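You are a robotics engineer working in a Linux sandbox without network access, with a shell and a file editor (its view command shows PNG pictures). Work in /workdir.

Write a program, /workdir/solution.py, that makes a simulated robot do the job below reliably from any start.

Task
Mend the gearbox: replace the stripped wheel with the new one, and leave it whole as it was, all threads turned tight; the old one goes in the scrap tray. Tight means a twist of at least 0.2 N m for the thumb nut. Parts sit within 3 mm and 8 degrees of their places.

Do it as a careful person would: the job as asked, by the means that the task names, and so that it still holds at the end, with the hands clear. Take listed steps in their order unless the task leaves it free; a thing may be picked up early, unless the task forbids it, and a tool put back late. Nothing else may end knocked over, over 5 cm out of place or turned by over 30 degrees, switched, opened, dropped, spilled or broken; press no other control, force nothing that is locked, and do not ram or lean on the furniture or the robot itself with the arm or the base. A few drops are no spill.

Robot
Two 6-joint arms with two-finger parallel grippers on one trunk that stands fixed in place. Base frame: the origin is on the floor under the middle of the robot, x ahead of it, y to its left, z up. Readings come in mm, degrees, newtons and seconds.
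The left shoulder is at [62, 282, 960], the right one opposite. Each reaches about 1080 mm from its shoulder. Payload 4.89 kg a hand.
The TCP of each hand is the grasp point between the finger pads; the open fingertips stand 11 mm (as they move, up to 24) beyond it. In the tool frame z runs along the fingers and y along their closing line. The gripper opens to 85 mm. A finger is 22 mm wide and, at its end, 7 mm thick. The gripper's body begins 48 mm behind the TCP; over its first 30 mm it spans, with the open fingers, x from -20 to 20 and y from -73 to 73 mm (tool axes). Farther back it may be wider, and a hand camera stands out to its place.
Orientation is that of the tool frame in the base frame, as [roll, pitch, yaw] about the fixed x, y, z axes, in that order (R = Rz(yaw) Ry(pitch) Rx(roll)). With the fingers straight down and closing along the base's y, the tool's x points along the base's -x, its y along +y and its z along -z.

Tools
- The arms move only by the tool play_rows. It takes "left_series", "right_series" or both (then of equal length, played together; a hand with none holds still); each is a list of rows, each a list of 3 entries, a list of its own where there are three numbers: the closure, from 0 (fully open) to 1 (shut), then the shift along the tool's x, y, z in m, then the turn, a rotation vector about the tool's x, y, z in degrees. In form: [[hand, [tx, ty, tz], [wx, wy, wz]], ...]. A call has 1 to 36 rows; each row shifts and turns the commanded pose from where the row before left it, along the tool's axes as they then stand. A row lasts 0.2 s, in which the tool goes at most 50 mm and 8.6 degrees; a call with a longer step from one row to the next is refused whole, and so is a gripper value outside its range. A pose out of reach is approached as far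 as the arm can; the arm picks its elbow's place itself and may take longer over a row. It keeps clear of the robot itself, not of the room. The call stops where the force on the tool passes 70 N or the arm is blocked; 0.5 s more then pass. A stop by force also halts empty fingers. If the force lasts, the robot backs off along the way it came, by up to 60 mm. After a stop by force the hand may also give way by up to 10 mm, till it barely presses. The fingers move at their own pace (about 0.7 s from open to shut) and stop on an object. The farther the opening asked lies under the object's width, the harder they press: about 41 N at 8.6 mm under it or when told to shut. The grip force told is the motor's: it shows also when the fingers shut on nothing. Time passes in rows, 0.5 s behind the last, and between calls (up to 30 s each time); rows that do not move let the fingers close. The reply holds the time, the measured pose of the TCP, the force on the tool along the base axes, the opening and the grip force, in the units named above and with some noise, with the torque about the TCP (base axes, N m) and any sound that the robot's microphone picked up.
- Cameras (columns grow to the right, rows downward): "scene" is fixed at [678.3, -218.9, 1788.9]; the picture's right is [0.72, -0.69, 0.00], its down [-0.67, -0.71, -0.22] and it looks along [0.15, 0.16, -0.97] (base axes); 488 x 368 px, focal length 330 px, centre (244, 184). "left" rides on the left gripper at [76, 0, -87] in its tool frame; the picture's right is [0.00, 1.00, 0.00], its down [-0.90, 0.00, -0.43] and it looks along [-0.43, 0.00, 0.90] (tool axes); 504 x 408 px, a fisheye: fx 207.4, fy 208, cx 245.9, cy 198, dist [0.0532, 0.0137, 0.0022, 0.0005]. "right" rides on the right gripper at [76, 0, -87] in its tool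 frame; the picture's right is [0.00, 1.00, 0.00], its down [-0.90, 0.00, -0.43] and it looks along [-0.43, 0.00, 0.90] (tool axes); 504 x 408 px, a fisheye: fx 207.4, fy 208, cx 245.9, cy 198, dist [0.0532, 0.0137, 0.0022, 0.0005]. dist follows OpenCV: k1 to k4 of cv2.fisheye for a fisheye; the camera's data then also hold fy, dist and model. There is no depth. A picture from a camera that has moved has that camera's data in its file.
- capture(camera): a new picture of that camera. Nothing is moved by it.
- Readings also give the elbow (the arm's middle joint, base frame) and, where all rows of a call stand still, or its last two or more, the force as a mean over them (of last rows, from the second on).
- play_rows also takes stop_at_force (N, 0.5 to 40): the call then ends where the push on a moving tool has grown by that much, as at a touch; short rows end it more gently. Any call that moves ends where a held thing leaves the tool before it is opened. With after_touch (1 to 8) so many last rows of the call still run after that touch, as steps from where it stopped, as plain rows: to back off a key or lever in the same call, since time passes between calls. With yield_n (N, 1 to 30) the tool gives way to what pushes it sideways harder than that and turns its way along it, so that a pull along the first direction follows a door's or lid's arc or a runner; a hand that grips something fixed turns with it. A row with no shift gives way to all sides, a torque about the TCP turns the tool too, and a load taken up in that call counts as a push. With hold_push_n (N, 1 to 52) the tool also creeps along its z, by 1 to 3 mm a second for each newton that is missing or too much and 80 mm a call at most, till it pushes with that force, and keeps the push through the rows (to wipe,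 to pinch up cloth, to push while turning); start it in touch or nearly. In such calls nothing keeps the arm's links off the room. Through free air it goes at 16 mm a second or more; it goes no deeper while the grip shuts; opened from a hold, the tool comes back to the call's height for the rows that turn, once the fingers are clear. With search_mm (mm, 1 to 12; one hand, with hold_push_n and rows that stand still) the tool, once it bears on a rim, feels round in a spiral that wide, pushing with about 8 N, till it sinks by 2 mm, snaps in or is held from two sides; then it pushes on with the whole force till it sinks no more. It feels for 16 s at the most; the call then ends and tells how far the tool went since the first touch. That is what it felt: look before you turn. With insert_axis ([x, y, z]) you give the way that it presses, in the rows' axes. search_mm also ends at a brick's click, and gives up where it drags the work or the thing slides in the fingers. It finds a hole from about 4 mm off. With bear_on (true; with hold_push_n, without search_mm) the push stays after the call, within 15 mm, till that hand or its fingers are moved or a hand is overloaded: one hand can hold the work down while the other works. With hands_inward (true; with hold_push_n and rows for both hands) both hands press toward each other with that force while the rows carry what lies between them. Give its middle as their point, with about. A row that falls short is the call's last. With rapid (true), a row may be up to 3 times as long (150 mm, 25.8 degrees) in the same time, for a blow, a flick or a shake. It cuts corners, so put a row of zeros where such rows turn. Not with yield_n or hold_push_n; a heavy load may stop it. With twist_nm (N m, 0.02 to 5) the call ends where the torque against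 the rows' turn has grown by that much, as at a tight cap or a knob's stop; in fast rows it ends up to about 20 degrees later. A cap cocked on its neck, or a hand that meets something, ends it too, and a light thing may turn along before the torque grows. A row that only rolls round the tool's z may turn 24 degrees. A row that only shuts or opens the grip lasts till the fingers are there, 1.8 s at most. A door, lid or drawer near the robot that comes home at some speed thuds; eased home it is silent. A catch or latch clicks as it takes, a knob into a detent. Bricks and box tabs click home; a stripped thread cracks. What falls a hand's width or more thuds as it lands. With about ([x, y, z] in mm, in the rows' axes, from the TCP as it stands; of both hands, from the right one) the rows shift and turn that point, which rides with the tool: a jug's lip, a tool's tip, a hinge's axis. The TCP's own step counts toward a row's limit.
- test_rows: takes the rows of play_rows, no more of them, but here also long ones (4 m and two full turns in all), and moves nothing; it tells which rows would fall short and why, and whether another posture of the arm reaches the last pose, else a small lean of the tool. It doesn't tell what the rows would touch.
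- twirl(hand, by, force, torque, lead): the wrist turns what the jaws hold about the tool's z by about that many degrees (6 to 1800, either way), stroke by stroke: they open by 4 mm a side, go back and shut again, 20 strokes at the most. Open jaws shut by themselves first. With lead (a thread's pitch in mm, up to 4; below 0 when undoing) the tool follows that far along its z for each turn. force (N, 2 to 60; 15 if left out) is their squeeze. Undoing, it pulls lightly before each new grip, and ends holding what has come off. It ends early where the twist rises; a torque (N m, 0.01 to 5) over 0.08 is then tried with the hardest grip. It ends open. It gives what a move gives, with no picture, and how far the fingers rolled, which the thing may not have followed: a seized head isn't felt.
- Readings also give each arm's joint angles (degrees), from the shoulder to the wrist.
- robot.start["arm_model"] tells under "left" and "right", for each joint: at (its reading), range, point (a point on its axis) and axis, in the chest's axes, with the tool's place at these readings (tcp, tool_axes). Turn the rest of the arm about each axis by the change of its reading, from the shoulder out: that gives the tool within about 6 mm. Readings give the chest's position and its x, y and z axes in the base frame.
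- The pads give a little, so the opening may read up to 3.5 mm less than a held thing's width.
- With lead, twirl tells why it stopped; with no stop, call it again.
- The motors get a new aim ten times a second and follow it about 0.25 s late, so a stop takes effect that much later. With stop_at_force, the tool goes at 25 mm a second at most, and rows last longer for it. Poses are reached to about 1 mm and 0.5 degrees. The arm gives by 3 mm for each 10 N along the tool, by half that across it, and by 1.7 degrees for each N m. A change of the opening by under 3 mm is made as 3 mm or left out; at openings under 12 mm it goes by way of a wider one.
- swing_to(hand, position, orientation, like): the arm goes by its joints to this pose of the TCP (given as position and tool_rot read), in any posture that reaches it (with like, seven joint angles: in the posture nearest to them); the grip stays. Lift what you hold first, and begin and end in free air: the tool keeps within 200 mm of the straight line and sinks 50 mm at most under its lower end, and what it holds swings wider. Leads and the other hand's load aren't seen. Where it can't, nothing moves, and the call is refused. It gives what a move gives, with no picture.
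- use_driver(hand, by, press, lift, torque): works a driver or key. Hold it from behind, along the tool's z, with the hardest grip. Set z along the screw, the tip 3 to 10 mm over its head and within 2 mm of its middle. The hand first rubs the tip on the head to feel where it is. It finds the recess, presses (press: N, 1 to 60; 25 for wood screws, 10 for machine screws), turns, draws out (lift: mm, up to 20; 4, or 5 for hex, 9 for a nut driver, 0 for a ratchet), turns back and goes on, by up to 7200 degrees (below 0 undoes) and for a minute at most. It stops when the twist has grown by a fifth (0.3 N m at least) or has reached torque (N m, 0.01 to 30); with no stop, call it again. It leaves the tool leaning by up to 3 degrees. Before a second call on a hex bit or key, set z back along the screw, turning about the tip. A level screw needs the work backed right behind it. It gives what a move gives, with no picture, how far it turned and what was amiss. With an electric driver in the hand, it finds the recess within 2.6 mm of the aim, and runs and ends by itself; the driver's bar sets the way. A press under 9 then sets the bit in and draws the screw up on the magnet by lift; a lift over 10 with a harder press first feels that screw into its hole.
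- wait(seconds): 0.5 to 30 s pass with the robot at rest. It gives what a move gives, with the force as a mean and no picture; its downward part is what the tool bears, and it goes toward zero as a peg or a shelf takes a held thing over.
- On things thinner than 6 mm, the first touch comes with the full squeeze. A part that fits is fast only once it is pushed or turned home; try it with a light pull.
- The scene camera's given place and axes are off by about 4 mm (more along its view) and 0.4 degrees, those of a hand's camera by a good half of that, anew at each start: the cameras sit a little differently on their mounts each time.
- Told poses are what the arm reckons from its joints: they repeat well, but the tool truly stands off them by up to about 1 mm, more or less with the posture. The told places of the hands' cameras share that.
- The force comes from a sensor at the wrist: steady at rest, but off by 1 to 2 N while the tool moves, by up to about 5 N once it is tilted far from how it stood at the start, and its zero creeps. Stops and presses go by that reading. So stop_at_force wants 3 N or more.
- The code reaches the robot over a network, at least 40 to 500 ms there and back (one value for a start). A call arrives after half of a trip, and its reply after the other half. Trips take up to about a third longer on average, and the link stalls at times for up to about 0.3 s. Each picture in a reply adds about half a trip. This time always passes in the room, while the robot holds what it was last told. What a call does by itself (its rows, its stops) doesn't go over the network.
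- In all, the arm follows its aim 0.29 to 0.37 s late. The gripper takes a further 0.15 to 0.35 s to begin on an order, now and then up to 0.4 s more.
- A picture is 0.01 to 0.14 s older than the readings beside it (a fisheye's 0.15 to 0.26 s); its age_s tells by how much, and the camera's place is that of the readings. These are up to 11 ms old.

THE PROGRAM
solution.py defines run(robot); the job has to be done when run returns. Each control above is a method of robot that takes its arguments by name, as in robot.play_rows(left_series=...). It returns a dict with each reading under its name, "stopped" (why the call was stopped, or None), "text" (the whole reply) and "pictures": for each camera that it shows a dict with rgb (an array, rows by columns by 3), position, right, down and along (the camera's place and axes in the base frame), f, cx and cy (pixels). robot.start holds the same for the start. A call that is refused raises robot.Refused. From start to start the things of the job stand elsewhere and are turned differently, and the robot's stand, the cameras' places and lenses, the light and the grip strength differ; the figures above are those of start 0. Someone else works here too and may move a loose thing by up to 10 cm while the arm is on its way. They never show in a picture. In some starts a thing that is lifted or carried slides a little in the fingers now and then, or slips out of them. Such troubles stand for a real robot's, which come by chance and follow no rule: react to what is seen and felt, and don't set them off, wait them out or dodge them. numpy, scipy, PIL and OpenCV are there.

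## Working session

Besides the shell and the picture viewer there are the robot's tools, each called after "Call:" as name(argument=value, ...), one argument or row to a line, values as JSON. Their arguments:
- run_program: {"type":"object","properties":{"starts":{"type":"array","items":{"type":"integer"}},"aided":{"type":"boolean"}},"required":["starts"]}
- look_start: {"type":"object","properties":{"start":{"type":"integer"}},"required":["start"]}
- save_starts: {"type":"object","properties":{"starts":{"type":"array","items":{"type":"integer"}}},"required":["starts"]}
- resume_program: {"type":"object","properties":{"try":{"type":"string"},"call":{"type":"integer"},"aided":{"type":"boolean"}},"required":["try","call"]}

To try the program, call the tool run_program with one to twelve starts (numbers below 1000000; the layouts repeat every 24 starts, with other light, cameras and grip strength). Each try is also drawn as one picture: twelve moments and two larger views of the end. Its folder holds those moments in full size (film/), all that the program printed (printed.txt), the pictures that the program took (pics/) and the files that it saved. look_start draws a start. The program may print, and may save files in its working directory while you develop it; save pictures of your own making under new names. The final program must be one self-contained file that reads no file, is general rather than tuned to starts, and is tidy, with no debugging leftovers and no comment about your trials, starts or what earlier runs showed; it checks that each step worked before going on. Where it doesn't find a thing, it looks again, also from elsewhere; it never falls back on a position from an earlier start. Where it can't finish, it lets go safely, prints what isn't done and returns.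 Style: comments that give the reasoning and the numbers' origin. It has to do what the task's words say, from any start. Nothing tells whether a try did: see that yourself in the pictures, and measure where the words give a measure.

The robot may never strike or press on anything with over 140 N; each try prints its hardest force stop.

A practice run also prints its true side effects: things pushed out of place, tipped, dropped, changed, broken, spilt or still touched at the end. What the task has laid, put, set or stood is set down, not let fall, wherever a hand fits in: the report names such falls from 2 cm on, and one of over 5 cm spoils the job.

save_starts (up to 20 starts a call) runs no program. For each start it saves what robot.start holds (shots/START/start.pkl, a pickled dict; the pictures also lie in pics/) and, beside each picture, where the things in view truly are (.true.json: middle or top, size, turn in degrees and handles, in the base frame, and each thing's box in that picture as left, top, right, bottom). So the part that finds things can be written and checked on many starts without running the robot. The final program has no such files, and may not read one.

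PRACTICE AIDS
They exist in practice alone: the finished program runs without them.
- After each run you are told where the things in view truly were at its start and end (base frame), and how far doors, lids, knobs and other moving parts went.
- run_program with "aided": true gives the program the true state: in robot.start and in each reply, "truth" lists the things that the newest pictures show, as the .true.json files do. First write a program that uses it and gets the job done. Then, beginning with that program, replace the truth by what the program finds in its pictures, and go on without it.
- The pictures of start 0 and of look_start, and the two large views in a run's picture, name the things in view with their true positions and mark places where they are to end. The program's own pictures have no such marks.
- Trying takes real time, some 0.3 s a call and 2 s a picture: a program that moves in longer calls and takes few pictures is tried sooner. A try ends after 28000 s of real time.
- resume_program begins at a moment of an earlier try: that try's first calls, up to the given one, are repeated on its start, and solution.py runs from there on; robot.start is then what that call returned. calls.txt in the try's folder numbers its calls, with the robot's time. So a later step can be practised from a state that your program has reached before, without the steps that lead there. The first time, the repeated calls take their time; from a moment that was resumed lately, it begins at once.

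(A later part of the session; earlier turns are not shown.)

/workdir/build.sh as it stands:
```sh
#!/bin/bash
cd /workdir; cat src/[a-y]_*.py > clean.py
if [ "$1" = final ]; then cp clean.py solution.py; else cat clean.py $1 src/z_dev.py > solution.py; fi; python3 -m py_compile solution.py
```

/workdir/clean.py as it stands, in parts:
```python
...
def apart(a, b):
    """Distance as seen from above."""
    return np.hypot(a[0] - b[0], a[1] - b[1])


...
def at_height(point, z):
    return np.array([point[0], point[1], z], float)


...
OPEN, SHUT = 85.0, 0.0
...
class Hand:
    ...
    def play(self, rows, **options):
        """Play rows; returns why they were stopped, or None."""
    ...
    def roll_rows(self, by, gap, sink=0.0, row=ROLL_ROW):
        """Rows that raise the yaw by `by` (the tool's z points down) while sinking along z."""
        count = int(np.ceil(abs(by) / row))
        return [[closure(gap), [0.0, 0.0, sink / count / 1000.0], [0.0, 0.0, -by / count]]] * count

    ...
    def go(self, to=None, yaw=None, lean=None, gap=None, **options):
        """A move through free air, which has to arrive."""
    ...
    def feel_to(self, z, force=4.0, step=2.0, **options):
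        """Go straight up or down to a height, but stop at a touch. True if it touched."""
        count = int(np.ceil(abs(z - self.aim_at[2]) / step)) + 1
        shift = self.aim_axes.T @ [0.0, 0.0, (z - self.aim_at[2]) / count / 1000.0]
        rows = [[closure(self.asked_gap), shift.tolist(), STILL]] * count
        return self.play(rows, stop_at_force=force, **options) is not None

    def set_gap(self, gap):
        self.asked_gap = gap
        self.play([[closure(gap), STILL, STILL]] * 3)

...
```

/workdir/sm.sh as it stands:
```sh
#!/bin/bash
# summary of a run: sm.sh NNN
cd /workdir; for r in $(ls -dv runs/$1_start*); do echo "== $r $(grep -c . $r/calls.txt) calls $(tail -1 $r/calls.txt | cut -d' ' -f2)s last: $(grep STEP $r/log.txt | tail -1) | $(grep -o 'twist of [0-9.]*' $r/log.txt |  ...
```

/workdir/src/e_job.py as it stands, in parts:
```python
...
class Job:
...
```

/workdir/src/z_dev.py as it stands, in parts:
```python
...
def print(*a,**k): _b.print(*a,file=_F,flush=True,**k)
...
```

Call:
run_program(
  starts=[11,12,13,14,15,16,17,18,19],
  aided=true,
)

```text
start 11: the program ran to its end; ended at 1150 s after 588 calls; force stops 0; side effects: none; picture: runs/020_start11/film.png
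truly, at the start (base frame, mm): gear housing middle [832.0, 6.0, 765.0], turned -33.0 degrees; worm shaft middle [871.0, 12.0, 758.0], turned -33.0 degrees; new wheel middle [849.0, 168.0, 763.0], turned 63.0 degrees; bronze bush middle [825.0, -5.0, 777.0], turned -33.0 degrees; gear cover middle [832.0, 6.0, 781.0], turned -33.0 degrees; thumb nut middle [768.0, -12.0, 784.0], turned -33.0 degrees; thumb nut middle [842.0, -59.0, 784.0], turned -33.0 degrees; thumb nut middle [859.0, 48.0, 784.0], turned -33.0 degrees; stripped wheel middle [825.0, -5.0, 766.0], turned -33.0 degrees; scrap tray top [824.0, -194.0, 744.0], turned -67.0 degrees; scrap tray middle [824.0, -194.0, 755.0], turned -67.0 degrees
truly, at the end (base frame, mm): gear housing middle [827.0, 5.0, 765.0], turned -33.0 degrees; worm shaft middle [866.0, 12.0, 758.0], turned -33.0 degrees; new wheel middle [820.0, -6.0, 766.0], turned 148.0 degrees; bronze bush middle [820.0, -6.0, 777.0], turned -7.0 degrees; gear cover middle [827.0, 5.0, 781.0], turned -33.0 degrees; thumb nut middle [763.0, -12.0, 784.0], turned 143.0 degrees; thumb nut middle [837.0, -60.0, 784.0], turned 42.0 degrees; thumb nut middle [854.0, 47.0, 784.0], turned 135.0 degrees; stripped wheel middle [824.0, -196.0, 767.0], turned -47.0 degrees; scrap tray top [824.0, -194.0, 744.0], turned -67.0 degrees

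start 12: the program ran to its end; ended at 1115 s after 575 calls; force stops 0; side effects: none; picture: runs/020_start12/film.png
truly, at the start (base frame, mm): gear housing middle [783.0, 190.0, 765.0], turned -31.0 degrees; worm shaft middle [822.0, 198.0, 758.0], turned -31.0 degrees; new wheel middle [960.0, 43.0, 763.0], turned -15.0 degrees; bronze bush middle [776.0, 178.0, 777.0], turned -31.0 degrees; gear cover middle [783.0, 190.0, 781.0], turned -31.0 degrees; thumb nut middle [720.0, 170.0, 784.0], turned -31.0 degrees; thumb nut middle [795.0, 125.0, 784.0], turned -31.0 degrees; thumb nut middle [808.0, 232.0, 784.0], turned -31.0 degrees; stripped wheel middle [776.0, 178.0, 766.0], turned -31.0 degrees; scrap tray top [894.0, -185.0, 744.0], turned -62.0 degrees
truly, at the end (base frame, mm): gear housing middle [782.0, 188.0, 765.0], turned -30.0 degrees; worm shaft middle [821.0, 196.0, 758.0], turned -30.0 degrees; new wheel middle [776.0, 176.0, 766.0], turned -29.0 degrees; bronze bush middle [776.0, 176.0, 777.0], turned -35.0 degrees; gear cover middle [783.0, 188.0, 781.0], turned -29.0 degrees; thumb nut middle [719.0, 167.0, 784.0], turned 110.0 degrees; thumb nut middle [796.0, 123.0, 784.0], turned 99.0 degrees; thumb nut middle [807.0, 231.0, 784.0], turned 100.0 degrees; stripped wheel middle [898.0, -184.0, 767.0], turned -54.0 degrees; scrap tray top [894.0, -185.0, 744.0], turned -62.0 degrees

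start 13: the program ran to its end; ended at 612 s after 292 calls; force stops 0; side effects: none; picture: runs/020_start13/film.png
truly, at the start (base frame, mm): gear housing middle [763.0, -2.0, 765.0], turned -117.0 degrees; worm shaft middle [773.0, -40.0, 758.0], turned -117.0 degrees; new wheel middle [831.0, 246.0, 763.0], turned -160.0 degrees; bronze bush middle [751.0, 4.0, 777.0], turned -117.0 degrees; gear cover middle [763.0, -2.0, 781.0], turned -117.0 degrees; thumb nut middle [739.0, 60.0, 784.0], turned -117.0 degrees; thumb nut middle [699.0, -19.0, 784.0], turned -117.0 degrees; thumb nut middle [807.0, -25.0, 784.0], turned -117.0 degrees; stripped wheel middle [751.0, 4.0, 766.0], turned -117.0 degrees; scrap tray top [897.0, -246.0, 744.0], turned -112.0 degrees; scrap tray middle [897.0, -246.0, 755.0], turned -112.0 degrees
truly, at the end (base frame, mm): gear housing middle [762.0, -2.0, 765.0], turned -117.0 degrees; worm shaft middle [772.0, -40.0, 758.0], turned -117.0 degrees; new wheel middle [831.0, 246.0, 763.0], turned -160.0 degrees; bronze bush middle [806.0, -131.0, 750.0], turned -118.0 degrees; gear cover middle [711.0, -211.0, 750.0], turned -117.0 degrees; thumb nut middle [850.0, -92.0, 747.0], turned 23.0 degrees; thumb nut middle [695.0, 104.0, 747.0], turned 41.0 degrees; thumb nut middle [671.0, -91.0, 747.0], turned 33.0 degrees; stripped wheel middle [792.0, -69.0, 795.0], turned -174.0 degrees; scrap tray top [897.0, -246.0, 744.0], turned -112.0 degrees

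start 14: the program ran to its end; ended at 1033 s after 547 calls; force stops 0; side effects: none; picture: runs/020_start14/film.png
truly, at the start (base frame, mm): gear housing middle [798.0, 62.0, 765.0], turned -98.0 degrees; worm shaft middle [820.0, 29.0, 758.0], turned -98.0 degrees; new wheel middle [908.0, 180.0, 763.0], turned -75.0 degrees; bronze bush middle [784.0, 64.0, 777.0], turned -98.0 degrees; gear cover middle [798.0, 62.0, 781.0], turned -98.0 degrees; thumb nut middle [755.0, 112.0, 784.0], turned -98.0 degrees; thumb nut middle [743.0, 25.0, 784.0], turned -98.0 degrees; thumb nut middle [847.0, 55.0, 784.0], turned -98.0 degrees; stripped wheel middle [784.0, 64.0, 766.0], turned -98.0 degrees; scrap tray top [747.0, -177.0, 744.0], turned -90.0 degrees; scrap tray middle [747.0, -177.0, 755.0], turned -90.0 degrees
truly, at the end (base frame, mm): gear housing middle [796.0, 62.0, 765.0], turned -99.0 degrees; worm shaft middle [818.0, 29.0, 758.0], turned -99.0 degrees; new wheel middle [783.0, 65.0, 766.0], turned -99.0 degrees; bronze bush middle [783.0, 65.0, 777.0], turned -99.0 degrees; gear cover middle [796.0, 63.0, 781.0], turned -99.0 degrees; thumb nut middle [754.0, 114.0, 784.0], turned 20.0 degrees; thumb nut middle [740.0, 27.0, 784.0], turned 45.0 degrees; thumb nut middle [845.0, 55.0, 784.0], turned 39.0 degrees; stripped wheel middle [745.0, -175.0, 767.0], turned -114.0 degrees; scrap tray top [747.0, -177.0, 744.0], turned -90.0 degrees

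start 15: the program ran to its end; ended at 1210 s after 580 calls; force stops 0; side effects: none; picture: runs/020_start15/film.png
truly, at the start (base frame, mm): gear housing middle [760.0, -7.0, 765.0], turned -65.0 degrees; worm shaft middle [796.0, -23.0, 758.0], turned -65.0 degrees; new wheel middle [901.0, 81.0, 763.0], turned 14.0 degrees; bronze bush middle [747.0, -13.0, 777.0], turned -65.0 degrees; gear cover middle [760.0, -7.0, 781.0], turned -65.0 degrees; thumb nut middle [696.0, 12.0, 784.0], turned -65.0 degrees; thumb nut middle [733.0, -68.0, 784.0], turned -65.0 degrees; thumb nut middle [805.0, 14.0, 784.0], turned -65.0 degrees; stripped wheel middle [747.0, -13.0, 766.0], turned -65.0 degrees; scrap tray top [911.0, -273.0, 744.0], turned -75.0 degrees; scrap tray middle [911.0, -273.0, 755.0], turned -75.0 degrees
truly, at the end (base frame, mm): gear housing middle [760.0, -7.0, 765.0], turned -65.0 degrees; worm shaft middle [796.0, -22.0, 758.0], turned -65.0 degrees; new wheel middle [748.0, -12.0, 766.0], turned -65.0 degrees; bronze bush middle [748.0, -13.0, 777.0], turned -65.0 degrees; gear cover middle [760.0, -7.0, 781.0], turned -65.0 degrees; thumb nut middle [696.0, 12.0, 784.0], turned 57.0 degrees; thumb nut middle [733.0, -67.0, 784.0], turned 75.0 degrees; thumb nut middle [805.0, 14.0, 784.0], turned 50.0 degrees; stripped wheel middle [909.0, -274.0, 767.0], turned -67.0 degrees; scrap tray top [911.0, -273.0, 744.0], turned -75.0 degrees

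start 16: the program ran to its end; ended at 515 s after 231 calls; force stops 0; side effects: none; picture: runs/020_start16/film.png
truly, at the start (base frame, mm): gear housing middle [836.0, 29.0, 765.0], turned -115.0 degrees; worm shaft middle [847.0, -9.0, 758.0], turned -115.0 degrees; new wheel middle [898.0, 213.0, 763.0], turned 159.0 degrees; bronze bush middle [824.0, 35.0, 777.0], turned -115.0 degrees; gear cover middle [836.0, 29.0, 781.0], turned -115.0 degrees; thumb nut middle [810.0, 90.0, 784.0], turned -115.0 degrees; thumb nut middle [772.0, 11.0, 784.0], turned -115.0 degrees; thumb nut middle [881.0, 8.0, 784.0], turned -115.0 degrees; stripped wheel middle [824.0, 35.0, 766.0], turned -115.0 degrees; scrap tray top [805.0, -234.0, 744.0], turned -90.0 degrees; scrap tray middle [805.0, -234.0, 755.0], turned -90.0 degrees
truly, at the end (base frame, mm): gear housing middle [689.0, 36.0, 765.0], turned 32.0 degrees; worm shaft middle [700.0, 75.0, 758.0], turned 32.0 degrees; new wheel middle [898.0, 213.0, 763.0], turned 159.0 degrees; bronze bush middle [696.0, 25.0, 777.0], turned 32.0 degrees; gear cover middle [689.0, 36.0, 781.0], turned 32.0 degrees; thumb nut middle [730.0, -50.0, 747.0], turned 25.0 degrees; thumb nut middle [752.0, 17.0, 790.0], turned -164.0 degrees; thumb nut middle [663.0, 79.0, 784.0], turned 32.0 degrees; stripped wheel middle [696.0, 25.0, 766.0], turned 32.0 degrees; scrap tray top [805.0, -234.0, 744.0], turned -90.0 degrees

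start 17: the program ran to its end; ended at 1185 s after 607 calls; force stops 0; side effects: none; picture: runs/020_start17/film.png
truly, at the start (base frame, mm): gear housing middle [875.0, 84.0, 765.0], turned -54.0 degrees; worm shaft middle [913.0, 76.0, 758.0], turned -54.0 degrees; new wheel middle [890.0, 285.0, 763.0], turned -63.0 degrees; bronze bush middle [864.0, 76.0, 777.0], turned -54.0 degrees; gear cover middle [875.0, 84.0, 781.0], turned -54.0 degrees; thumb nut middle [809.0, 91.0, 784.0], turned -54.0 degrees; thumb nut middle [860.0, 20.0, 784.0], turned -54.0 degrees; thumb nut middle [915.0, 113.0, 784.0], turned -54.0 degrees; stripped wheel middle [864.0, 76.0, 766.0], turned -54.0 degrees; scrap tray top [726.0, -138.0, 744.0], turned -83.0 degrees; scrap tray middle [726.0, -138.0, 755.0], turned -83.0 degrees
truly, at the end (base frame, mm): gear housing middle [825.0, 93.0, 765.0], turned 66.0 degrees; worm shaft middle [812.0, 131.0, 758.0], turned 66.0 degrees; new wheel middle [837.0, 88.0, 766.0], turned 67.0 degrees; bronze bush middle [837.0, 88.0, 777.0], turned 1.0 degrees; gear cover middle [825.0, 94.0, 781.0], turned 66.0 degrees; thumb nut middle [852.0, 33.0, 784.0], turned -120.0 degrees; thumb nut middle [888.0, 114.0, 784.0], turned -71.0 degrees; thumb nut middle [779.0, 113.0, 784.0], turned -79.0 degrees; stripped wheel middle [727.0, -137.0, 767.0], turned -72.0 degrees; scrap tray top [726.0, -138.0, 744.0], turned -83.0 degrees

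start 18: the program ran to its end; ended at 1148 s after 543 calls; force stops 0; side effects: none; picture: runs/020_start18/film.png
truly, at the start (base frame, mm): gear housing middle [746.0, 66.0, 765.0], turned -100.0 degrees; worm shaft middle [767.0, 33.0, 758.0], turned -100.0 degrees; new wheel middle [790.0, 199.0, 763.0], turned 45.0 degrees; bronze bush middle [733.0, 69.0, 777.0], turned -100.0 degrees; gear cover middle [746.0, 66.0, 781.0], turned -100.0 degrees; thumb nut middle [705.0, 118.0, 784.0], turned -100.0 degrees; thumb nut middle [690.0, 31.0, 784.0], turned -100.0 degrees; thumb nut middle [795.0, 58.0, 784.0], turned -100.0 degrees; stripped wheel middle [733.0, 69.0, 766.0], turned -100.0 degrees; scrap tray top [876.0, -164.0, 744.0], turned -108.0 degrees
truly, at the end (base frame, mm): gear housing middle [749.0, 65.0, 765.0], turned -99.0 degrees; worm shaft middle [771.0, 32.0, 758.0], turned -99.0 degrees; new wheel middle [736.0, 67.0, 766.0], turned 81.0 degrees; bronze bush middle [736.0, 67.0, 777.0], turned -99.0 degrees; gear cover middle [750.0, 65.0, 781.0], turned -99.0 degrees; thumb nut middle [707.0, 116.0, 784.0], turned 17.0 degrees; thumb nut middle [694.0, 29.0, 784.0], turned 43.0 degrees; thumb nut middle [798.0, 58.0, 784.0], turned 35.0 degrees; stripped wheel middle [876.0, -163.0, 767.0], turned -99.0 degrees; scrap tray top [876.0, -164.0, 744.0], turned -108.0 degrees

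start 19: the program ran to its end; ended at 1197 s after 570 calls; force stops 0; side effects: none; picture: runs/020_start19/film.png
truly, at the start (base frame, mm): gear housing middle [858.0, 74.0, 765.0], turned -94.0 degrees; worm shaft middle [883.0, 43.0, 758.0], turned -94.0 degrees; new wheel middle [806.0, 216.0, 763.0], turned 43.0 degrees; bronze bush middle [845.0, 75.0, 777.0], turned -94.0 degrees; gear cover middle [858.0, 74.0, 781.0], turned -94.0 degrees; thumb nut middle [812.0, 121.0, 784.0], turned -94.0 degrees; thumb nut middle [806.0, 33.0, 784.0], turned -94.0 degrees; thumb nut middle [908.0, 71.0, 784.0], turned -94.0 degrees; stripped wheel middle [845.0, 75.0, 766.0], turned -94.0 degrees; scrap tray top [825.0, -152.0, 744.0], turned -109.0 degrees; scrap tray middle [825.0, -152.0, 755.0], turned -109.0 degrees
truly, at the end (base frame, mm): gear housing middle [856.0, 73.0, 765.0], turned -94.0 degrees; worm shaft middle [881.0, 42.0, 758.0], turned -93.0 degrees; new wheel middle [843.0, 74.0, 766.0], turned 87.0 degrees; bronze bush middle [843.0, 74.0, 777.0], turned -63.0 degrees; gear cover middle [856.0, 73.0, 781.0], turned -94.0 degrees; thumb nut middle [810.0, 120.0, 784.0], turned 58.0 degrees; thumb nut middle [804.0, 32.0, 784.0], turned -2.0 degrees; thumb nut middle [906.0, 70.0, 784.0], turned 64.0 degrees; stripped wheel middle [823.0, -151.0, 767.0], turned -109.0 degrees; scrap tray top [825.0, -152.0, 744.0], turned -109.0 degrees
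```

```bash
cd /workdir && ./sm.sh 020 5; for s in 16 17; do echo ==== $s; grep -v '^\.\.\.\|align\|measure_held' runs/020_start$s/log.txt | grep -n 'slide_box\|STEP\|prepare\|steady\|Stopped' | cut -c1-170; done
```

```text
== runs/020_start11 588 calls 1149.8s last: STEP put_box_back () | 0.34 0.35 0.36 
== runs/020_start12 575 calls 1114.9s last: STEP put_box_back () | 0.30 0.32 0.32 
  grasp549 raised Missed('bush')
== runs/020_start13 292 calls 612.0s last: STEP scrap_old_wheel () | 
  SLIP 473 #227 stripped wheel r [ 835.2 -141.1  864.8] y-57.2 l-0.2 F[-0.5  0.2 -0.4] T-0.01 gap0.0
     [([792.0, -69.0, 795.0], 0), ([792.0, -69.0, 795.0], 0)]
   !473 #227 play_rows stopped in row 6 (right hand): the held thing left the tool; the commanded pose is now the measured one
  retrieve603 raised Unfinished('the stripped wheel is nowhere to be seen')
Stopped, as the stripped wheel is nowhere to be seen. Not done: put the stripped wheel in the tray; put in the new wheel; put on the bush; put on the cover; run down thumb nut 1; run down thumb nut 2;
== runs/020_start14 547 calls 1033.2s last: STEP put_box_back () | 0.30 0.28 0.34 
== runs/020_start15 580 calls 1209.8s last: STEP put_box_back () | 0.34 0.31 0.29 
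== runs/020_start16 231 calls 515.1s last: STEP undo_nut ('thumb nut 2',) | 
   !340 #140 play_rows stopped in row 13 (left hand): the held thing left the tool; the commanded pose is now the measured one
  stroke342 raised Missed('thumb nut')
   !458 #196 play_rows stopped in row 14 (left hand): the held thing left the tool; the commanded pose is now the measured one
  stroke461 raised Missed('thumb nut')
Stopped, as a nut cannot be turned with the housing held. Not done: undo thumb nut 2; undo thumb nut 3; take off the cover; take off the bush; put the stripped wheel in the tray; put in the new wheel;
== runs/020_start17 607 calls 1184.8s last: STEP tighten_nut ('thumb nut 2',) | 0.32 
  SLIP 529 #259 new wheel l [889.7 285.  854.3] y-4.2 l-0.1 F[-0.2  0.4 -0.5] T-0.02 gap0.0
     [([890.0, 285.0, 763.0], 0), ([890.0, 285.0, 763.0], 0)]
   !529 #259 play_rows stopped in row 2 (left hand): the held thing left the tool; the commanded pose is now the measured one
  retrieve 532 #264 new wheel [889.73 284.94 739.38 114.36]
   !1045 #507 test_rows right hand would fall short: row 16, 17 (row 16: the arm would meet the other arm; short by 11.0 mm and 1.0 degrees; another posture of the arm reaches the last pose)
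  steady 1045 #507 False [795.44  99.93 816.62] r [ 441.6 -371.7 1060.2] y0.3 l0.1 F[-0.6  0.4  0.9] T0.00 gap85.3
Stopped, as a nut cannot be turned with the housing held. Not done: tighten thumb nut 2; tighten thumb nut 3; leave the gearbox where it stood.
== runs/020_start18 543 calls 1147.6s last: STEP put_box_back () | 0.30 0.34 0.32 
== runs/020_start19 570 calls 1196.5s last: STEP put_box_back () | 0.30 0.31 0.29 
==== 16
1:STEP prepare ()
11:  slide_box 54 #27 [ 806.35   42.97  739.26 -115.25] -> [ 806.07   41.74  739.26 -115.2 ]
18:  prepare 77 #41 worker left table 739.3 {'new wheel': array([895.  , 210.  , 739.26,   0.  ]), 'scrap tray': array([ 810.  , -227.5 ,  739.26,    0.  ])}
19:STEP undo_nut ('thumb nut 1',)
38:STEP undo_nut ('thumb nut 2',)
69:  steady 409 #175 True [793.03 168.32 801.5 ] l [793.1 168.8 801. ] y-24.4 l46.1 F[-1.16  1.6  20.73] T0.00 gap0.0
95:Stopped, as a nut cannot be turned with the housing held. Not done: undo thumb nut 2; undo thumb nut 3; take off the cover; take off the bush; put the stripped wheel i
==== 17
1:STEP prepare ()
11:  slide_box 48 #28 [854.06  81.48 739.38 -54.44] -> [857.41  81.18 739.38 -54.71]
18:  prepare 67 #42 worker left table 739.4 {'new wheel': array([887.5 , 282.5 , 739.38,   0.  ]), 'scrap tray': array([ 727.5 , -127.5 ,  739.38,    0.  ])}
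19:STEP undo_nut ('thumb nut 1',)
38:STEP undo_nut ('thumb nut 2',)
57:STEP undo_nut ('thumb nut 3',)
76:STEP take_off ('cover',)
86:STEP take_off ('bush',)
96:STEP scrap_old_wheel ()
109:STEP install ('new wheel', 24.0, 15.0)
132:STEP install ('bush', 23.4)
143:STEP install ('cover', 18.0)
155:STEP run_down_nut ('thumb nut 1',)
174:STEP run_down_nut ('thumb nut 2',)
192:STEP run_down_nut ('thumb nut 3',)
210:STEP tighten_nut ('thumb nut 1',)
216:  steady 992 #471 True [850.62  13.28 816.62] r [850.8  13.6 816.5] y80.9 l45.5 F[-2.2   1.04 20.01] T-0.16 gap0.0
218:STEP tighten_nut ('thumb nut 2',)
223:  steady 1045 #507 False [795.44  99.93 816.62] r [ 441.6 -371.7 1060.2] y0.3 l0.1 F[-0.6  0.4  0.9] T0.00 gap85.3
230:  slide_box 1067 #522 [858.84  79.22 739.38 -32.43] -> [858.57  79.48 739.38 -32.82]
236:  slide_box 1086 #536 [849.38  83.4  739.38 -32.79] -> [850.12  83.24 739.38 -32.58]
243:  slide_box 1104 #550 [850.1   83.23 739.38  -7.64] -> [850.    83.24 739.38  -7.97]
249:  slide_box 1124 #564 [836.28  89.16 739.38  -8.  ] -> [836.52  89.04 739.38  -8.  ]
256:  slide_box 1141 #577 [836.52  89.03 739.38  17.06] -> [836.71  88.4  739.38  16.83]
263:  slide_box 1158 #590 [836.72  88.41 739.38  41.87] -> [836.72  88.57 739.38  41.  ]
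270:  slide_box 1176 #603 [836.75  88.58 739.38  65.93] -> [836.62  88.62 739.38  65.55]
271:Stopped, as a nut cannot be turned with the housing held. Not done: tighten thumb nut 2; tighten thumb nut 3; leave the gearbox where it stood.
```

```bash
cd /workdir && sed -n 38,96p runs/020_start16/log.txt | cut -c1-190
```

```text
  feel_to 202 #88 to 772.8 {'step': 5.0} False l [729.6 -50.3 772.9] y124.1 l-0.1 F[ 0.1 -0.1 -0.2] T0.02 gap24.4
  feel_to 204 #89 to 760.8  True l [729.7 -50.3 767.8] y124.1 l-0.1 F[-0.5  0.1  0.9] T0.01 gap24.4
  park 209 #91 thumb nut 1 [729.69 -50.37 739.26 -24.  ]
STEP undo_nut ('thumb nut 2',)
   fit212 #93 cover [ 805.84   43.46  771.26 -115.16] q1.00 err [-0.94  0.72] dz -0.7 yaw -0.2 tilt 0
   fit212 #93 thumb nut [755.3   18.97 776.26   0.  ] q1.00 err [ 0.3  -0.03] dz -0.7 yaw 0.0 tilt 0
  feel_to 220 #97 to 805.8 {'step': 4.0} False l [754.9  19.1 806. ] y-20.2 l0.1 F[0.3 0.1 0. ] T0.01 gap37.3
  align 222 #98 l err [-0.22  0.14  0.34] 0.2
   fit233 #104 cover [ 806.12   43.62  771.26 -115.27] q0.97 err [-0.67  0.86] dz -0.7 yaw -0.3 tilt 0
   fit235 #106 cover [ 806.07   43.37  771.26 -115.28] q0.97 err [-0.73  0.6 ] dz -0.7 yaw -0.3 tilt 0
   fit235 #106 thumb nut [755.37  19.05 776.26   0.  ] q1.00 err [0.37 0.05] dz -0.7 yaw 0.0 tilt 0
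  feel_to 244 #110 to 805.8 {'step': 4.0} False l [754.9  19.1 806.3] y-182.6 l0.0 F[ 0.2 -0.8 -0.5] T0.01 gap36.3
  align 246 #111 l err [-0.05 -0.   -0.26] 0.3
  stroke 254 #114 325 False 0.1 e[ 0.15 -0.3   0.71] l [755.2  18.7 804.6] y142.0 l0.0 F[-0.1 -0.3 -0.1] T-0.03 gap24.8
  stroke 266 #117 325 False -0.2 e[ 0.45 -0.7   1.4 ] l [755.5  18.3 806.2] y142.4 l-0.3 F[ 1.8 -2.3  0. ] T-0.03 gap24.8
  stroke 276 #120 325 False 0.3 e[ 0.15 -0.2   1.9 ] l [755.2  18.8 807.6] y142.0 l0.1 F[ 0.1 -1.6  0.3] T-0.02 gap24.8
  stroke 288 #123 325 False 0.1 e[ 0.25 -0.1   1.6 ] l [755.3  18.9 808.2] y142.3 l-0.0 F[-0.1 -0.8  0.3] T-0.02 gap24.4
  stroke 298 #126 325 False 0.2 e[-0.15 -0.2   1.39] l [754.9  18.8 808.9] y141.8 l0.1 F[-0.2 -0.3 -2.1] T-0.03 gap24.8
  stroke 309 #129 325 False 0.2 e[-0.05  0.1   1.89] l [755.   19.1 810.3] y141.9 l-0.0 F[-0.1  0.   0.1] T-0.04 gap24.4
  stroke 320 #132 325 False 0.2 e[-0.45  0.3   1.49] l [754.6  19.3 810.8] y142.0 l0.1 F[-0.2  0.  -0.9] T-0.01 gap24.8
  feel_to 326 #135 to 822.5  True l [754.9  19.1 822. ] y141.9 l0.0 F[-0.1  0.3  5. ] T-0.01 gap2.6
   !340 #140 play_rows stopped in row 13 (left hand): the held thing left the tool; the commanded pose is now the measured one
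  stroke342 raised Missed('thumb nut')
   fit346 #144 cover [ 811.17   51.3   771.26 -101.4 ] q0.39 err [ -4.6  -20.37] dz -0.7 yaw -0.4 tilt 0
   fit346 #144 cover [ 815.38   72.11  771.26 -101.29] q0.98 err [-0.38  0.47] dz -0.7 yaw -0.3 tilt 0
   fit349 #146 cover [ 815.54   72.04  771.26 -101.27] q0.99 err [-0.22  0.4 ] dz -0.7 yaw -0.3 tilt 0
   fit349 #146 thumb nut [770.15  35.86 776.26   0.  ] q1.00 err [-1.85 -0.14] dz -6.7 yaw 0.0 tilt 0
  feel_to 358 #150 to 805.8 {'step': 4.0} False l [771.   35.5 805.8] y-18.9 l-0.1 F[-0.4 -0.1  0.1] T0.01 gap37.6
  align 359 #151 l err [ 0.21 -0.29  0.04] -0.1
   fit370 #157 cover [825.78  59.18 771.26 -84.74] q0.06 err [ 51.23 -40.59] dz -0.7 yaw -29.7 tilt 0
   fit370 #157 cover [776.61  93.53 771.26 -55.15] q0.98 err [-0.31  0.25] dz -0.7 yaw -0.2 tilt 0
   fit373 #159 cover [776.75  93.38 771.26 -55.21] q0.96 err [-0.16  0.08] dz -0.7 yaw -0.2 tilt 0
   fit375 #161 cover [776.88  93.41 771.26 -55.2 ] q0.96 err [-0.04  0.12] dz -0.7 yaw -0.2 tilt 0
   fit375 #161 thumb nut [773.48  34.76 776.26   0.  ] q0.82 err [ 0.48 -2.24] dz -6.7 yaw 0.0 tilt 0
  feel_to 392 #167 to 805.8 {'step': 4.0} False r [773.2  35.3 805.8] y88.5 l-0.1 F[ 0.2  0.3 -0.3] T0.02 gap37.6
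  align 393 #168 r err [ 0.15 -0.45  0.04] -0.1
   !393 #169 test_rows every row is in reach
  feel_to 402 #172 to 795.5 {'step': 4.0} True l [793.4 168.6 801.3] y-23.8 l45.1 F[1.7 0.5 1.1] T-0.09 gap0.0
  steady 409 #175 True [793.03 168.32 801.5 ] l [793.1 168.8 801. ] y-24.4 l46.1 F[-1.16  1.6  20.73] T0.00 gap0.0
   fit440 #188 cover [776.43  93.42 771.26 -55.45] q0.97 err [-0.45  0.08] dz -0.7 yaw 0.6 tilt 0
   fit440 #188 thumb nut [772.94  34.17 776.26   0.  ] q0.93 err [ 0.94 -2.83] dz -6.7 yaw 0.0 tilt 0
  feel_to 449 #192 to 805.8 {'step': 4.0} False l [772.3  35.6 805.4] y-181.5 l-0.1 F[-0.7 -0.4  0.4] T0.00 gap37.3
  align 450 #193 l err [ 0.06  0.14 -0.36] -0.2
   !458 #196 play_rows stopped in row 14 (left hand): the held thing left the tool; the commanded pose is now the measured one
  stroke461 raised Missed('thumb nut')
   fit464 #200 cover [777.54  80.4  771.26 -53.9 ] q0.10 err [67.45 12.36] dz -0.7 yaw -40.9 tilt 0
   fit464 #200 cover [717.59  62.54 771.26 -12.81] q0.88 err [-0.42 -0.29] dz -0.7 yaw 0.2 tilt 0
   fit468 #202 cover [717.42  62.74 771.26 -12.89] q0.82 err [-0.57 -0.1 ] dz -0.7 yaw 0.1 tilt 0
   fit468 #202 thumb nut [754.44  16.67 776.26   0.  ] q0.78 err [ 1.44 -1.33] dz -6.7 yaw 0.0 tilt 0
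  feel_to 476 #206 to 805.8 {'step': 4.0} False l [753.1  16.8 805.8] y-20.4 l-0.0 F[ 0.2 -0.5  0.1] T0.01 gap37.3
  align 478 #207 l err [0.24 0.25 0.14] 0.1
   fit489 #213 cover [725.74  55.27 771.26 -11.3 ] q0.10 err [39.38 32.51] dz -0.7 yaw -43.3 tilt 0
   fit489 #213 cover [695.71  25.24 771.26  31.67] q0.93 err [-0.38  0.73] dz -0.7 yaw -0.3 tilt 0
   fit492 #215 cover [695.45  24.78 771.26  31.81] q0.84 err [-0.67  0.25] dz -0.7 yaw -0.2 tilt 0
   fit494 #217 cover [695.44  24.88 771.26  31.8 ] q0.84 err [-0.68  0.35] dz -0.7 yaw -0.2 tilt 0
   fit494 #217 thumb nut [755.07  17.63 776.26   0.  ] q0.77 err [3.07 0.63] dz -6.7 yaw 0.0 tilt 0
   fit496 #219 cover [695.43  24.88 771.26  31.81] q0.84 err [-0.68  0.35] dz -0.7 yaw -0.2 tilt 0
   fit496 #219 thumb nut [755.    17.6  776.26   0.  ] q0.77 err [3.  0.6] dz -6.7 yaw 0.0 tilt 0
   fit499 #221 cover [695.44  24.89 771.26  31.82] q0.84 err [-0.67  0.36] dz -0.7 yaw -0.2 tilt 0
```

```bash
cd /workdir && sed -n 210,271p runs/020_start17/log.txt | grep -v 'align\|feel_to' | cut -c1-170
```

```text
  grasp 758 #379 thumb nut l [765.2  21.  767.1] y-20.0 l-0.3 F[-0.19  0.69  0.23] T0.00 gap24.8 grip [ 0.24 -0.   27.72]
   fit758 #380 thumb nut [764.04  20.3  739.38 -14.7 ] q0.93 err [-0.96 -0.7 ] dz -0.6 yaw 0.0 tilt 1
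  measure_held 758 #380 HELD [-0.78 -0.78  0.    0.  ]
   fit766 #385 cover [858.05  80.35 771.38 -55.93] q0.99 err [ 0.23 -0.09] dz -0.6 yaw 0.1 tilt 0
   fit766 #385 thumb nut [914.85 136.31 799.38  52.  ] q1.00 err [-0.15 -0.69] dz -0.6 yaw 0.0 tilt 1
  measure_held 766 #385 HELD [-0.06  0.25  0.    0.  ]
  seat 776 #392 True
  stroke 787 #396 325 False 0.5 e[ 0.69  0.24 -1.08] l [853.1  23.6 809.1] y-180.6 l-0.6 F[2.3 2.2 2.1] T0.03 gap24.8
  stroke 798 #399 325 False -0.6 e[ 0.49  0.24 -1.48] l [852.9  23.6 807.8] y-180.5 l0.0 F[0.1 0.1 2.5] T0.01 gap24.8
  stroke 810 #402 325 False -0.2 e[ 0.19  0.24 -1.87] l [852.6  23.6 806.5] y-180.5 l-0.0 F[0.4 1.3 3.1] T0.01 gap24.8
  stroke 821 #405 325 False -0.5 e[ 0.29  0.44 -0.97] l [852.7  23.8 806.5] y-180.3 l0.1 F[0.8 1.2 4.1] T0.02 gap24.5
  stroke 833 #408 325 False 0.0 e[ 0.49 -0.06 -1.37] l [852.9  23.3 805.2] y-180.4 l-0.0 F[1.  1.3 2.6] T0.02 gap24.8
  stroke 844 #411 325 False -0.3 e[ 0.79 -0.06 -1.67] l [853.2  23.3 804. ] y-180.2 l-0.0 F[1.5 0.6 3. ] T0.02 gap24.5
  stroke 856 #414 208 True -0.6 e[ 0.09  0.44 -0.78] l [852.5  23.8 804.1] y-63.3 l0.2 F[ 1.  -0.1  0.3] T-0.05 gap24.8
STEP run_down_nut ('thumb nut 3',)
   fit861 #418 thumb nut [714.89  60.77 739.38 -19.6 ] q0.97 err [-0.11  0.77] dz -0.6 yaw 0.0 tilt 0
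  grasp 871 #424 thumb nut l [715.   60.3 766.4] y-18.6 l-0.0 F[0.34 0.73 0.19] T-0.01 gap24.8 grip [ 0.25  0.   27.02]
   fit871 #425 thumb nut [714.26  59.59 739.38 -19.6 ] q1.00 err [-0.74 -0.41] dz -0.6 yaw 0.0 tilt 0
  measure_held 871 #425 HELD [-0.5  -0.79  0.    0.  ]
   fit879 #430 cover [857.71  79.96 771.38 -56.24] q0.99 err [-0.06  0.46] dz -0.6 yaw -0.2 tilt 0
   fit879 #430 thumb nut [916.38 136.91 800.38  45.2 ] q0.97 err [-0.62 -0.09] dz -0.6 yaw 0.0 tilt 0
  measure_held 879 #430 HELD [-0.16  0.48  0.    0.  ]
  seat 885 #434 True
  stroke 897 #438 325 False -0.3 e[ 0.37  0.67 -1.18] l [910.3 115.6 809. ] y-173.7 l-0.5 F[3.4 1.6 1. ] T0.02 gap24.8
  stroke 907 #441 325 False 0.5 e[-0.13  0.27 -1.08] l [909.8 115.2 808.2] y-173.6 l-0.4 F[1.2 1.  3.7] T0.01 gap24.8
  stroke 918 #444 325 False -0.3 e[ 0.07  0.37 -1.18] l [910.  115.3 807.2] y-173.7 l-0.3 F[1.  1.6 2. ] T0.02 gap24.8
  stroke 929 #447 325 False -0.3 e[ 0.17  0.07 -1.47] l [910.1 115.  806. ] y-173.8 l0.1 F[-0.4  1.2  3. ] T0.01 gap24.8
  stroke 940 #450 325 False -0.6 e[-0.13 -0.03 -1.67] l [909.8 114.9 804.9] y-173.7 l-0.1 F[-0.2  2.3  4.4] T0.01 gap24.8
  stroke 952 #453 325 False 0.1 e[-0.03 -0.33 -1.67] l [909.9 114.6 804. ] y-173.6 l0.1 F[-0.8  1.6  5. ] T0.03 gap24.8
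  stroke 966 #456 205 True 0.1 e[-0.03 -0.03 -1.08] l [909.9 114.9 803.8] y-54.1 l0.0 F[-0.4  1.   0.4] T-0.04 gap24.5
STEP tighten_nut ('thumb nut 1',)
   fit971 #460 cover [858.16  79.37 771.38 -56.75] q1.00 err [-0.55 -0.23] dz -0.6 yaw -0.8 tilt 0
   fit971 #460 thumb nut [804.1   97.04 776.38   0.  ] q1.00 err [1.1  1.04] dz -0.6 yaw 0.0 tilt 0
   !978 #465 test_rows every row is in reach
  steady 992 #471 True [850.62  13.28 816.62] r [850.8  13.6 816.5] y80.9 l45.5 F[-2.2   1.04 20.01] T-0.16 gap0.0
    T0.11    T0.15    T0.26    T0.17    T0.21    T0.26    T0.38    T0.33    T0.26    T0.28    T0.40    T0.32    T0.15    T0.27The thumb nut 1 took a twist of 0.32 N m.
STEP tighten_nut ('thumb nut 2',)
   fit1037 #501 cover [858.66  79.2  771.38 -57.34] q1.00 err [0.03 0.49] dz -0.6 yaw -0.3 tilt 0
   fit1037 #501 thumb nut [851.66  23.88 776.38   0.  ] q1.00 err [-1.34  0.88] dz -0.6 yaw 0.0 tilt 0
   !1045 #507 test_rows right hand would fall short: row 16, 17 (row 16: the arm would meet the other arm; short by 11.0 mm and 1.0 degrees; another posture of the arm re
  steady 1045 #507 False [795.44  99.93 816.62] r [ 441.6 -371.7 1060.2] y0.3 l0.1 F[-0.6  0.4  0.9] T0.00 gap85.3
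   fit1049 #510 cover [858.84  79.22 771.38 -57.43] q0.99 err [0.22 0.49] dz -0.6 yaw -0.4 tilt 0
   fit1049 #510 thumb nut [852.41  23.48 776.38   0.  ] q1.00 err [-0.59  0.48] dz -0.6 yaw 0.0 tilt 0
  grasp 1060 #517 cover l [858.7  79.  802. ] y32.3 l0.0 F[-0.45  1.35  1.  ] T0.05 gap43.9 grip [-0.23 -0.   30.62]
   fit1067 #522 cover [858.57  79.48 771.38 -32.82] q0.98 err [-0.11 -0.17] dz -0.6 yaw -0.8 tilt 0
```

```bash
cd /workdir && cat > exp.py <<'E'

def T(robot,hand,name):
    t=robot.capture(camera=hand.side).get('truth',[])
    print('   truth',[(x['centre'],x['yaw'],x['tilt']) for x in t if x['name'] in (name,'gear housing')])
def run(robot):
    job=Job(robot); h=job.hands[0]; job.table=739.3
    S=lambda s:print(s,h.at,round(h.yaw,1),h.force,h.torque,h.gap)
    S('start'); h.set_gap(36); h.go(at_height(h.at,835)); T(robot,h,'thumb nut')
    tcp=np.array([755.0,19.0,739.3+37+6.3+27.5])
    h.go(at_height(tcp,835),0.0); h.feel_to(tcp[2]); h.set_gap(SHUT); S('grip')
    # turn CCW without pulling
    for i in range(6):
        h.play(h.roll_rows(15,SHUT,row=5.0)); S('turn')
    T(robot,h,'thumb nut')
    h.feel_to(tcp[2]+12); S('lift'); T(robot,h,'thumb nut')
E
./build.sh exp.py
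```

```text
(no output)
```

Call:
resume_program(
  try="runs/020_start16",
  call=135,
  aided=true,
)

```text
start 16: the program ran to its end; ended at 354 s after 16 calls; force stops 0; side effects: gear nut1 is still touched; picture: runs/021_start16/film.png
truly, at the start (base frame, mm): gear housing middle [836.0, 29.0, 765.0], turned -115.0 degrees; worm shaft middle [847.0, -9.0, 758.0], turned -115.0 degrees; new wheel middle [898.0, 213.0, 763.0], turned 159.0 degrees; bronze bush middle [824.0, 35.0, 777.0], turned -115.0 degrees; gear cover middle [836.0, 29.0, 781.0], turned -115.0 degrees; thumb nut middle [810.0, 90.0, 784.0], turned -115.0 degrees; thumb nut middle [772.0, 11.0, 784.0], turned -115.0 degrees; thumb nut middle [881.0, 8.0, 784.0], turned -115.0 degrees; stripped wheel middle [824.0, 35.0, 766.0], turned -115.0 degrees; scrap tray top [805.0, -234.0, 744.0], turned -90.0 degrees; scrap tray middle [805.0, -234.0, 755.0], turned -90.0 degrees
truly, at the end (base frame, mm): gear housing middle [757.0, 85.0, 765.0], turned -43.0 degrees; worm shaft middle [797.0, 84.0, 758.0], turned -43.0 degrees; new wheel middle [898.0, 213.0, 763.0], turned 159.0 degrees; bronze bush middle [748.0, 75.0, 777.0], turned -43.0 degrees; gear cover middle [757.0, 85.0, 781.0], turned -43.0 degrees; thumb nut middle [730.0, -50.0, 747.0], turned 25.0 degrees; thumb nut middle [755.0, 19.0, 790.0], turned 122.0 degrees; thumb nut middle [791.0, 121.0, 784.0], turned -43.0 degrees; stripped wheel middle [748.0, 75.0, 766.0], turned -43.0 degrees; scrap tray top [805.0, -234.0, 744.0], turned -90.0 degrees; scrap tray middle [805.0, -234.0, 755.0], turned -90.0 degrees; leaflet middle [1201.0, 102.0, 873.0], turned -78.0 degrees
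```

```bash
cd /workdir && cut -c1-260 runs/021_start16/log.txt; grep -h 'stroke\|feel_to.* to 8[12]' runs/020_start14/log.txt | sed -n 1,14p | cut -c1-150; for r in runs/020_start*; do awk '/^STEP/{if(n)printf "%s ",n; n=0} /stroke/{n++}' $r/log.txt; echo; done
```

```text
start [754.9  19.1 821.6] 141.9 [-0.1  0.3  5. ] [ 0.34 -0.05 -0.01] 2.6
   truth [([818.0, 38.0, 765.0], -115.0, 0), ([730.0, -50.0, 747.0], 25.0, 0), ([755.0, 19.0, 790.0], 48.0, 0), ([863.0, 16.0, 784.0], -115.0, 0)]
  feel_to 339 #6 to 810.1  False l [754.8  19.3 809.8] y0.0 l0.0 F[-0.2 -0.2  0.2] T0.02 gap36.0
grip [754.8  19.2 810. ] -0.1 [-0.37 -0.24  0.61] [ 0.05 -0.06  0.  ] 24.8
turn [754.7  18.9 809.8] 14.5 [-0.2 -0.7  0.4] [-0.02 -0.02 -0.31] 24.4
turn [755.   18.7 809.8] 29.3 [-0.3 -0.3 -0.5] [-0.06 -0.09 -0.37] 24.4
turn [755.6  18.9 809.8] 44.5 [ 1.5  0.3 -0.1] [-0.02  0.   -0.33] 24.4
turn [755.2  18.9 809.8] 59.3 [ 1.  -1.3 -0.4] [ 0.11 -0.05 -0.38] 24.4
turn [755.   19.1 809.8] 74.3 [ 0.8 -0.9 -0.1] [ 0.04 -0.06 -0.38] 24.4
turn [755.3  19.  809.8] 89.3 [ 0.5 -0.1 -0.1] [ 0.05 -0.07 -0.34] 24.4
   truth [([757.0, 85.0, 765.0], -43.0, 0), ([730.0, -50.0, 747.0], 25.0, 0), ([755.0, 19.0, 790.0], 121.0, 0), ([791.0, 121.0, 784.0], -43.0, 0)]
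  feel_to 353 #15 to 822.1  True l [755.2  19.  810.1] y89.9 l0.0 F[-0.6  0.3  0.4] T-0.01 gap24.8
lift [755.2  19.  810.1] 89.9 [-0.6  0.3  0.4] [-0.04 -0.07 -0.01] 24.8
   truth [([757.0, 85.0, 765.0], -43.0, 0), ([730.0, -50.0, 747.0], 25.0, 0), ([755.0, 19.0, 790.0], 122.0, 0), ([791.0, 121.0, 784.0], -43.0, 0)]
  stroke 77 #53 325 False 0.0 e[ 0.27 -0.39  1.37] l [755.6 112.1 805.5] y148.8 l-0.0 F[ 0.5  0.3 -0.4] T-0.02 gap25.0
  stroke 86 #56 325 False 0.3 e[ 0.17 -0.19  1.37] l [755.5 112.3 806.4] y149.0 l-0.2 F[-0.3 -0.2 -0.3] T-0.02 gap25.0
  stroke 96 #59 325 False 0.0 e[-0.03 -0.29  1.26] l [755.3 112.2 807.2] y148.5 l-0.1 F[ 0.5  0.  -2.1] T0.02 gap24.3
  stroke 108 #62 325 False 0.1 e[0.17 0.01 1.26] l [755.5 112.5 808.1] y148.7 l-0.0 F[-0.2  0.1 -0.6] T0.02 gap25.0
  stroke 118 #65 325 False -0.1 e[-0.03 -0.29  1.86] l [755.3 112.2 809.6] y148.9 l0.0 F[0.  0.1 0.7] T-0.02 gap24.3
  stroke 128 #68 325 False -0.1 e[0.07 0.01 1.85] l [755.4 112.5 810.5] y148.7 l0.1 F[0.5 0.3 0.1] T-0.02 gap25.0
  stroke 137 #71 325 False -0.2 e[-0.43  0.21  1.85] l [754.9 112.7 811.4] y149.0 l-0.1 F[0.1 0.1 0. ] T0.00 gap25.0
  feel_to 142 #74 to 823.3  False l [755.  112.8 823.7] y148.9 l-0.1 F[-0.1  0.4 -1.3] T-0.02 gap25.0
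  stroke 187 #103 325 False 0.3 e[-0.09 -0.16  1.17] l [742.8  25.6 805.3] y142.2 l0.1 F[0.3 0.4 0.2] T0.01 gap25.0
  stroke 196 #106 325 False 0.0 e[-0.09 -0.06  1.47] l [742.8  25.7 806.5] y142.1 l-0.1 F[-0.1  0.7  0.2] T0.01 gap24.3
  stroke 206 #109 325 False -0.2 e[0.21 0.04 1.46] l [743.1  25.8 807.4] y142.2 l0.0 F[0.5 0.7 0. ] T-0.02 gap25.0
  stroke 216 #112 325 False 0.1 e[0.01 0.14 2.06] l [742.9  25.9 808.9] y142.2 l0.1 F[ 0.6  0.4 -0.1] T-0.02 gap25.0
  stroke 225 #115 325 False -0.2 e[0.01 0.34 1.76] l [742.9  26.1 809.5] y142.3 l0.0 F[ 0.3  0.5 -0.6] T-0.04 gap25.0
  stroke 235 #118 325 False 0.1 e[ 0.11 -0.46  1.46] l [743.   25.3 810.1] y142.1 l-0.1 F[0.1 0.6 0.1] T-0.02 gap25.0
7 7 7 7 7 7 
7 7 7 7 7 7 
7 7 7 
7 7 7 7 7 7 
7 7 7 7 7 7 
7 
7 7 7 7 7 7 
7 7 7 7 7 7 
7 7 7 7 7 7 
```

```bash
cd /workdir && cat > exp.py <<'E'

def T(robot,hand,name):
    t=robot.capture(camera=hand.side).get('truth',[])
    print('   truth',[(x['centre'],x['yaw'],x['tilt']) for x in t if x['name'] in (name,'gear housing') and apart(x['centre'],hand.at)<80])
def run(robot):
    job=Job(robot); h=job.hands[0]; job.table=739.3
    S=lambda s:print(s,h.at,round(h.yaw,1),h.force,h.torque,h.gap)
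    S('start'); h.set_gap(36); h.go(at_height(h.at,835)); T(robot,h,'thumb nut')
    tcp=np.array([755.0,19.0,739.3+37+6.3+27.5])
    h.go(at_height(tcp,835),90.0); h.feel_to(tcp[2]); h.set_gap(SHUT); S('grip')
    h.feel_to(tcp[2]+12); S('lift'); T(robot,h,'thumb nut')
    for i in range(6):
        h.play(h.roll_rows(-15,SHUT,row=5.0)); S('cw')
    T(robot,h,'thumb nut')
    for i in range(8):
        h.play(h.roll_rows(15,SHUT,row=5.0,sink=-0.1)); S('ccw')
    T(robot,h,'thumb nut')
    h.feel_to(tcp[2]+12); S('lift'); T(robot,h,'thumb nut')
E
./build.sh exp.py
```

```text
(no output)
```

Call:
resume_program(
  try="runs/020_start16",
  call=135,
  aided=true,
)

```text
start 16: the program ran to its end; ended at 371 s after 27 calls; force stops 0; side effects: gear nut1 is still touched; picture: runs/022_start16/film.png
truly, at the start (base frame, mm): gear housing middle [836.0, 29.0, 765.0], turned -115.0 degrees; worm shaft middle [847.0, -9.0, 758.0], turned -115.0 degrees; new wheel middle [898.0, 213.0, 763.0], turned 159.0 degrees; bronze bush middle [824.0, 35.0, 777.0], turned -115.0 degrees; gear cover middle [836.0, 29.0, 781.0], turned -115.0 degrees; thumb nut middle [810.0, 90.0, 784.0], turned -115.0 degrees; thumb nut middle [772.0, 11.0, 784.0], turned -115.0 degrees; thumb nut middle [881.0, 8.0, 784.0], turned -115.0 degrees; stripped wheel middle [824.0, 35.0, 766.0], turned -115.0 degrees; scrap tray top [805.0, -234.0, 744.0], turned -90.0 degrees; scrap tray middle [805.0, -234.0, 755.0], turned -90.0 degrees
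truly, at the end (base frame, mm): gear housing middle [818.0, 38.0, 765.0], turned -115.0 degrees; worm shaft middle [830.0, 0.0, 758.0], turned -115.0 degrees; new wheel middle [898.0, 213.0, 763.0], turned 159.0 degrees; bronze bush middle [806.0, 43.0, 777.0], turned -115.0 degrees; gear cover middle [818.0, 38.0, 781.0], turned -115.0 degrees; thumb nut middle [730.0, -50.0, 747.0], turned 25.0 degrees; thumb nut middle [755.0, 19.0, 802.0], turned 79.0 degrees; thumb nut middle [863.0, 16.0, 784.0], turned -115.0 degrees; stripped wheel middle [806.0, 44.0, 766.0], turned -115.0 degrees; scrap tray top [805.0, -234.0, 744.0], turned -90.0 degrees; scrap tray middle [805.0, -234.0, 755.0], turned -90.0 degrees; leaflet middle [1201.0, 102.0, 873.0], turned -78.0 degrees
```

```bash
cd /workdir && cut -c1-200 runs/022_start16/log.txt
```

```text
start [754.9  19.1 821.6] 141.9 [-0.1  0.3  5. ] [ 0.34 -0.05 -0.01] 2.6
   truth [([818.0, 38.0, 765.0], -115.0, 0), ([730.0, -50.0, 747.0], 25.0, 0), ([755.0, 19.0, 790.0], 48.0, 0)]
  feel_to 338 #6 to 810.1  False l [754.8  19.4 809.4] y90.0 l-0.0 F[-0.3 -0.6  0.7] T0.00 gap36.0
grip [754.7  19.4 809.6] 90.0 [-0.42 -0.5   1.12] [ 0.05  0.   -0.02] 24.8
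  feel_to 342 #8 to 822.1  True l [754.8  19.3 809.7] y90.0 l-0.0 F[-0.8 -0.6  0.5] T0.01 gap24.8
lift [754.8  19.3 809.7] 90.0 [-0.8 -0.6  0.5] [ 0.08 -0.11  0.01] 24.8
   truth [([818.0, 38.0, 765.0], -115.0, 0), ([730.0, -50.0, 747.0], 25.0, 0), ([755.0, 19.0, 790.0], 48.0, 0)]
cw [754.6  19.2 809.6] 75.0 [-0.2 -0.2  0.1] [ 0.01 -0.04  0.01] 24.8
cw [754.6  19.2 809.6] 59.9 [-0.2 -0.4 -0.2] [ 0.03 -0.02  0.01] 24.8
cw [754.5  19.2 809.6] 45.0 [-0.1 -0.1  0. ] [ 0.03  0.   -0.01] 24.8
cw [754.7  19.3 809.6] 30.1 [1.4 0.1 0.4] [0.03 0.04 0.02] 24.8
cw [754.8  19.2 809.5] 15.3 [0.3 0.1 0.2] [-0.01 -0.01  0.01] 24.8
cw [754.8  19.1 809.5] -0.1 [-0.1  0.   0.2] [-0.01 -0.05  0.04] 24.8
   truth [([818.0, 38.0, 765.0], -115.0, 0), ([730.0, -50.0, 747.0], 25.0, 0), ([755.0, 19.0, 790.0], -41.0, 0)]
ccw [754.8  19.2 809.6] 14.9 [0.2 0.  0.9] [ 0.02  0.01 -0.03] 24.8
ccw [754.7  19.2 809.6] 30.0 [-0.4 -0.4  0. ] [ 0.04 -0.04  0.  ] 24.8
ccw [754.7  19.1 809.6] 45.0 [-0.2 -0.4  0.3] [ 0.02 -0.03  0.  ] 24.8
ccw [754.6  19.  809.6] 60.0 [-0.3 -0.3 -0.5] [ 0.02 -0.05  0.01] 24.8
ccw [754.6  19.  809.6] 75.0 [-0.3  0.   0.3] [-0.01 -0.04  0.  ] 24.8
ccw [754.5  19.  809.6] 90.2 [-0.3  0.1  0.1] [-0.01 -0.03  0.  ] 24.8
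ccw [754.5  19.  809.6] 105.0 [ 0.  -0.6  0.6] [ 0.08  0.01 -0.01] 24.8
ccw [754.4  18.9 809.6] 119.9 [-0.4  0.1  0.6] [-0.02 -0.06  0.  ] 24.8
   truth [([818.0, 38.0, 765.0], -115.0, 0), ([730.0, -50.0, 747.0], 25.0, 0), ([755.0, 19.0, 790.0], 79.0, 0)]
  feel_to 370 #26 to 822.1  False l [754.5  19.1 821.8] y119.9 l-0.0 F[-0.3 -0.2 -0.8] T-0.01 gap24.8
lift [754.5  19.1 821.8] 119.9 [-0.3 -0.2 -0.8] [ 0.03 -0.04 -0.01] 24.8
   truth [([818.0, 38.0, 765.0], -115.0, 0), ([730.0, -50.0, 747.0], 25.0, 0), ([755.0, 19.0, 802.0], 79.0, 0)]
```

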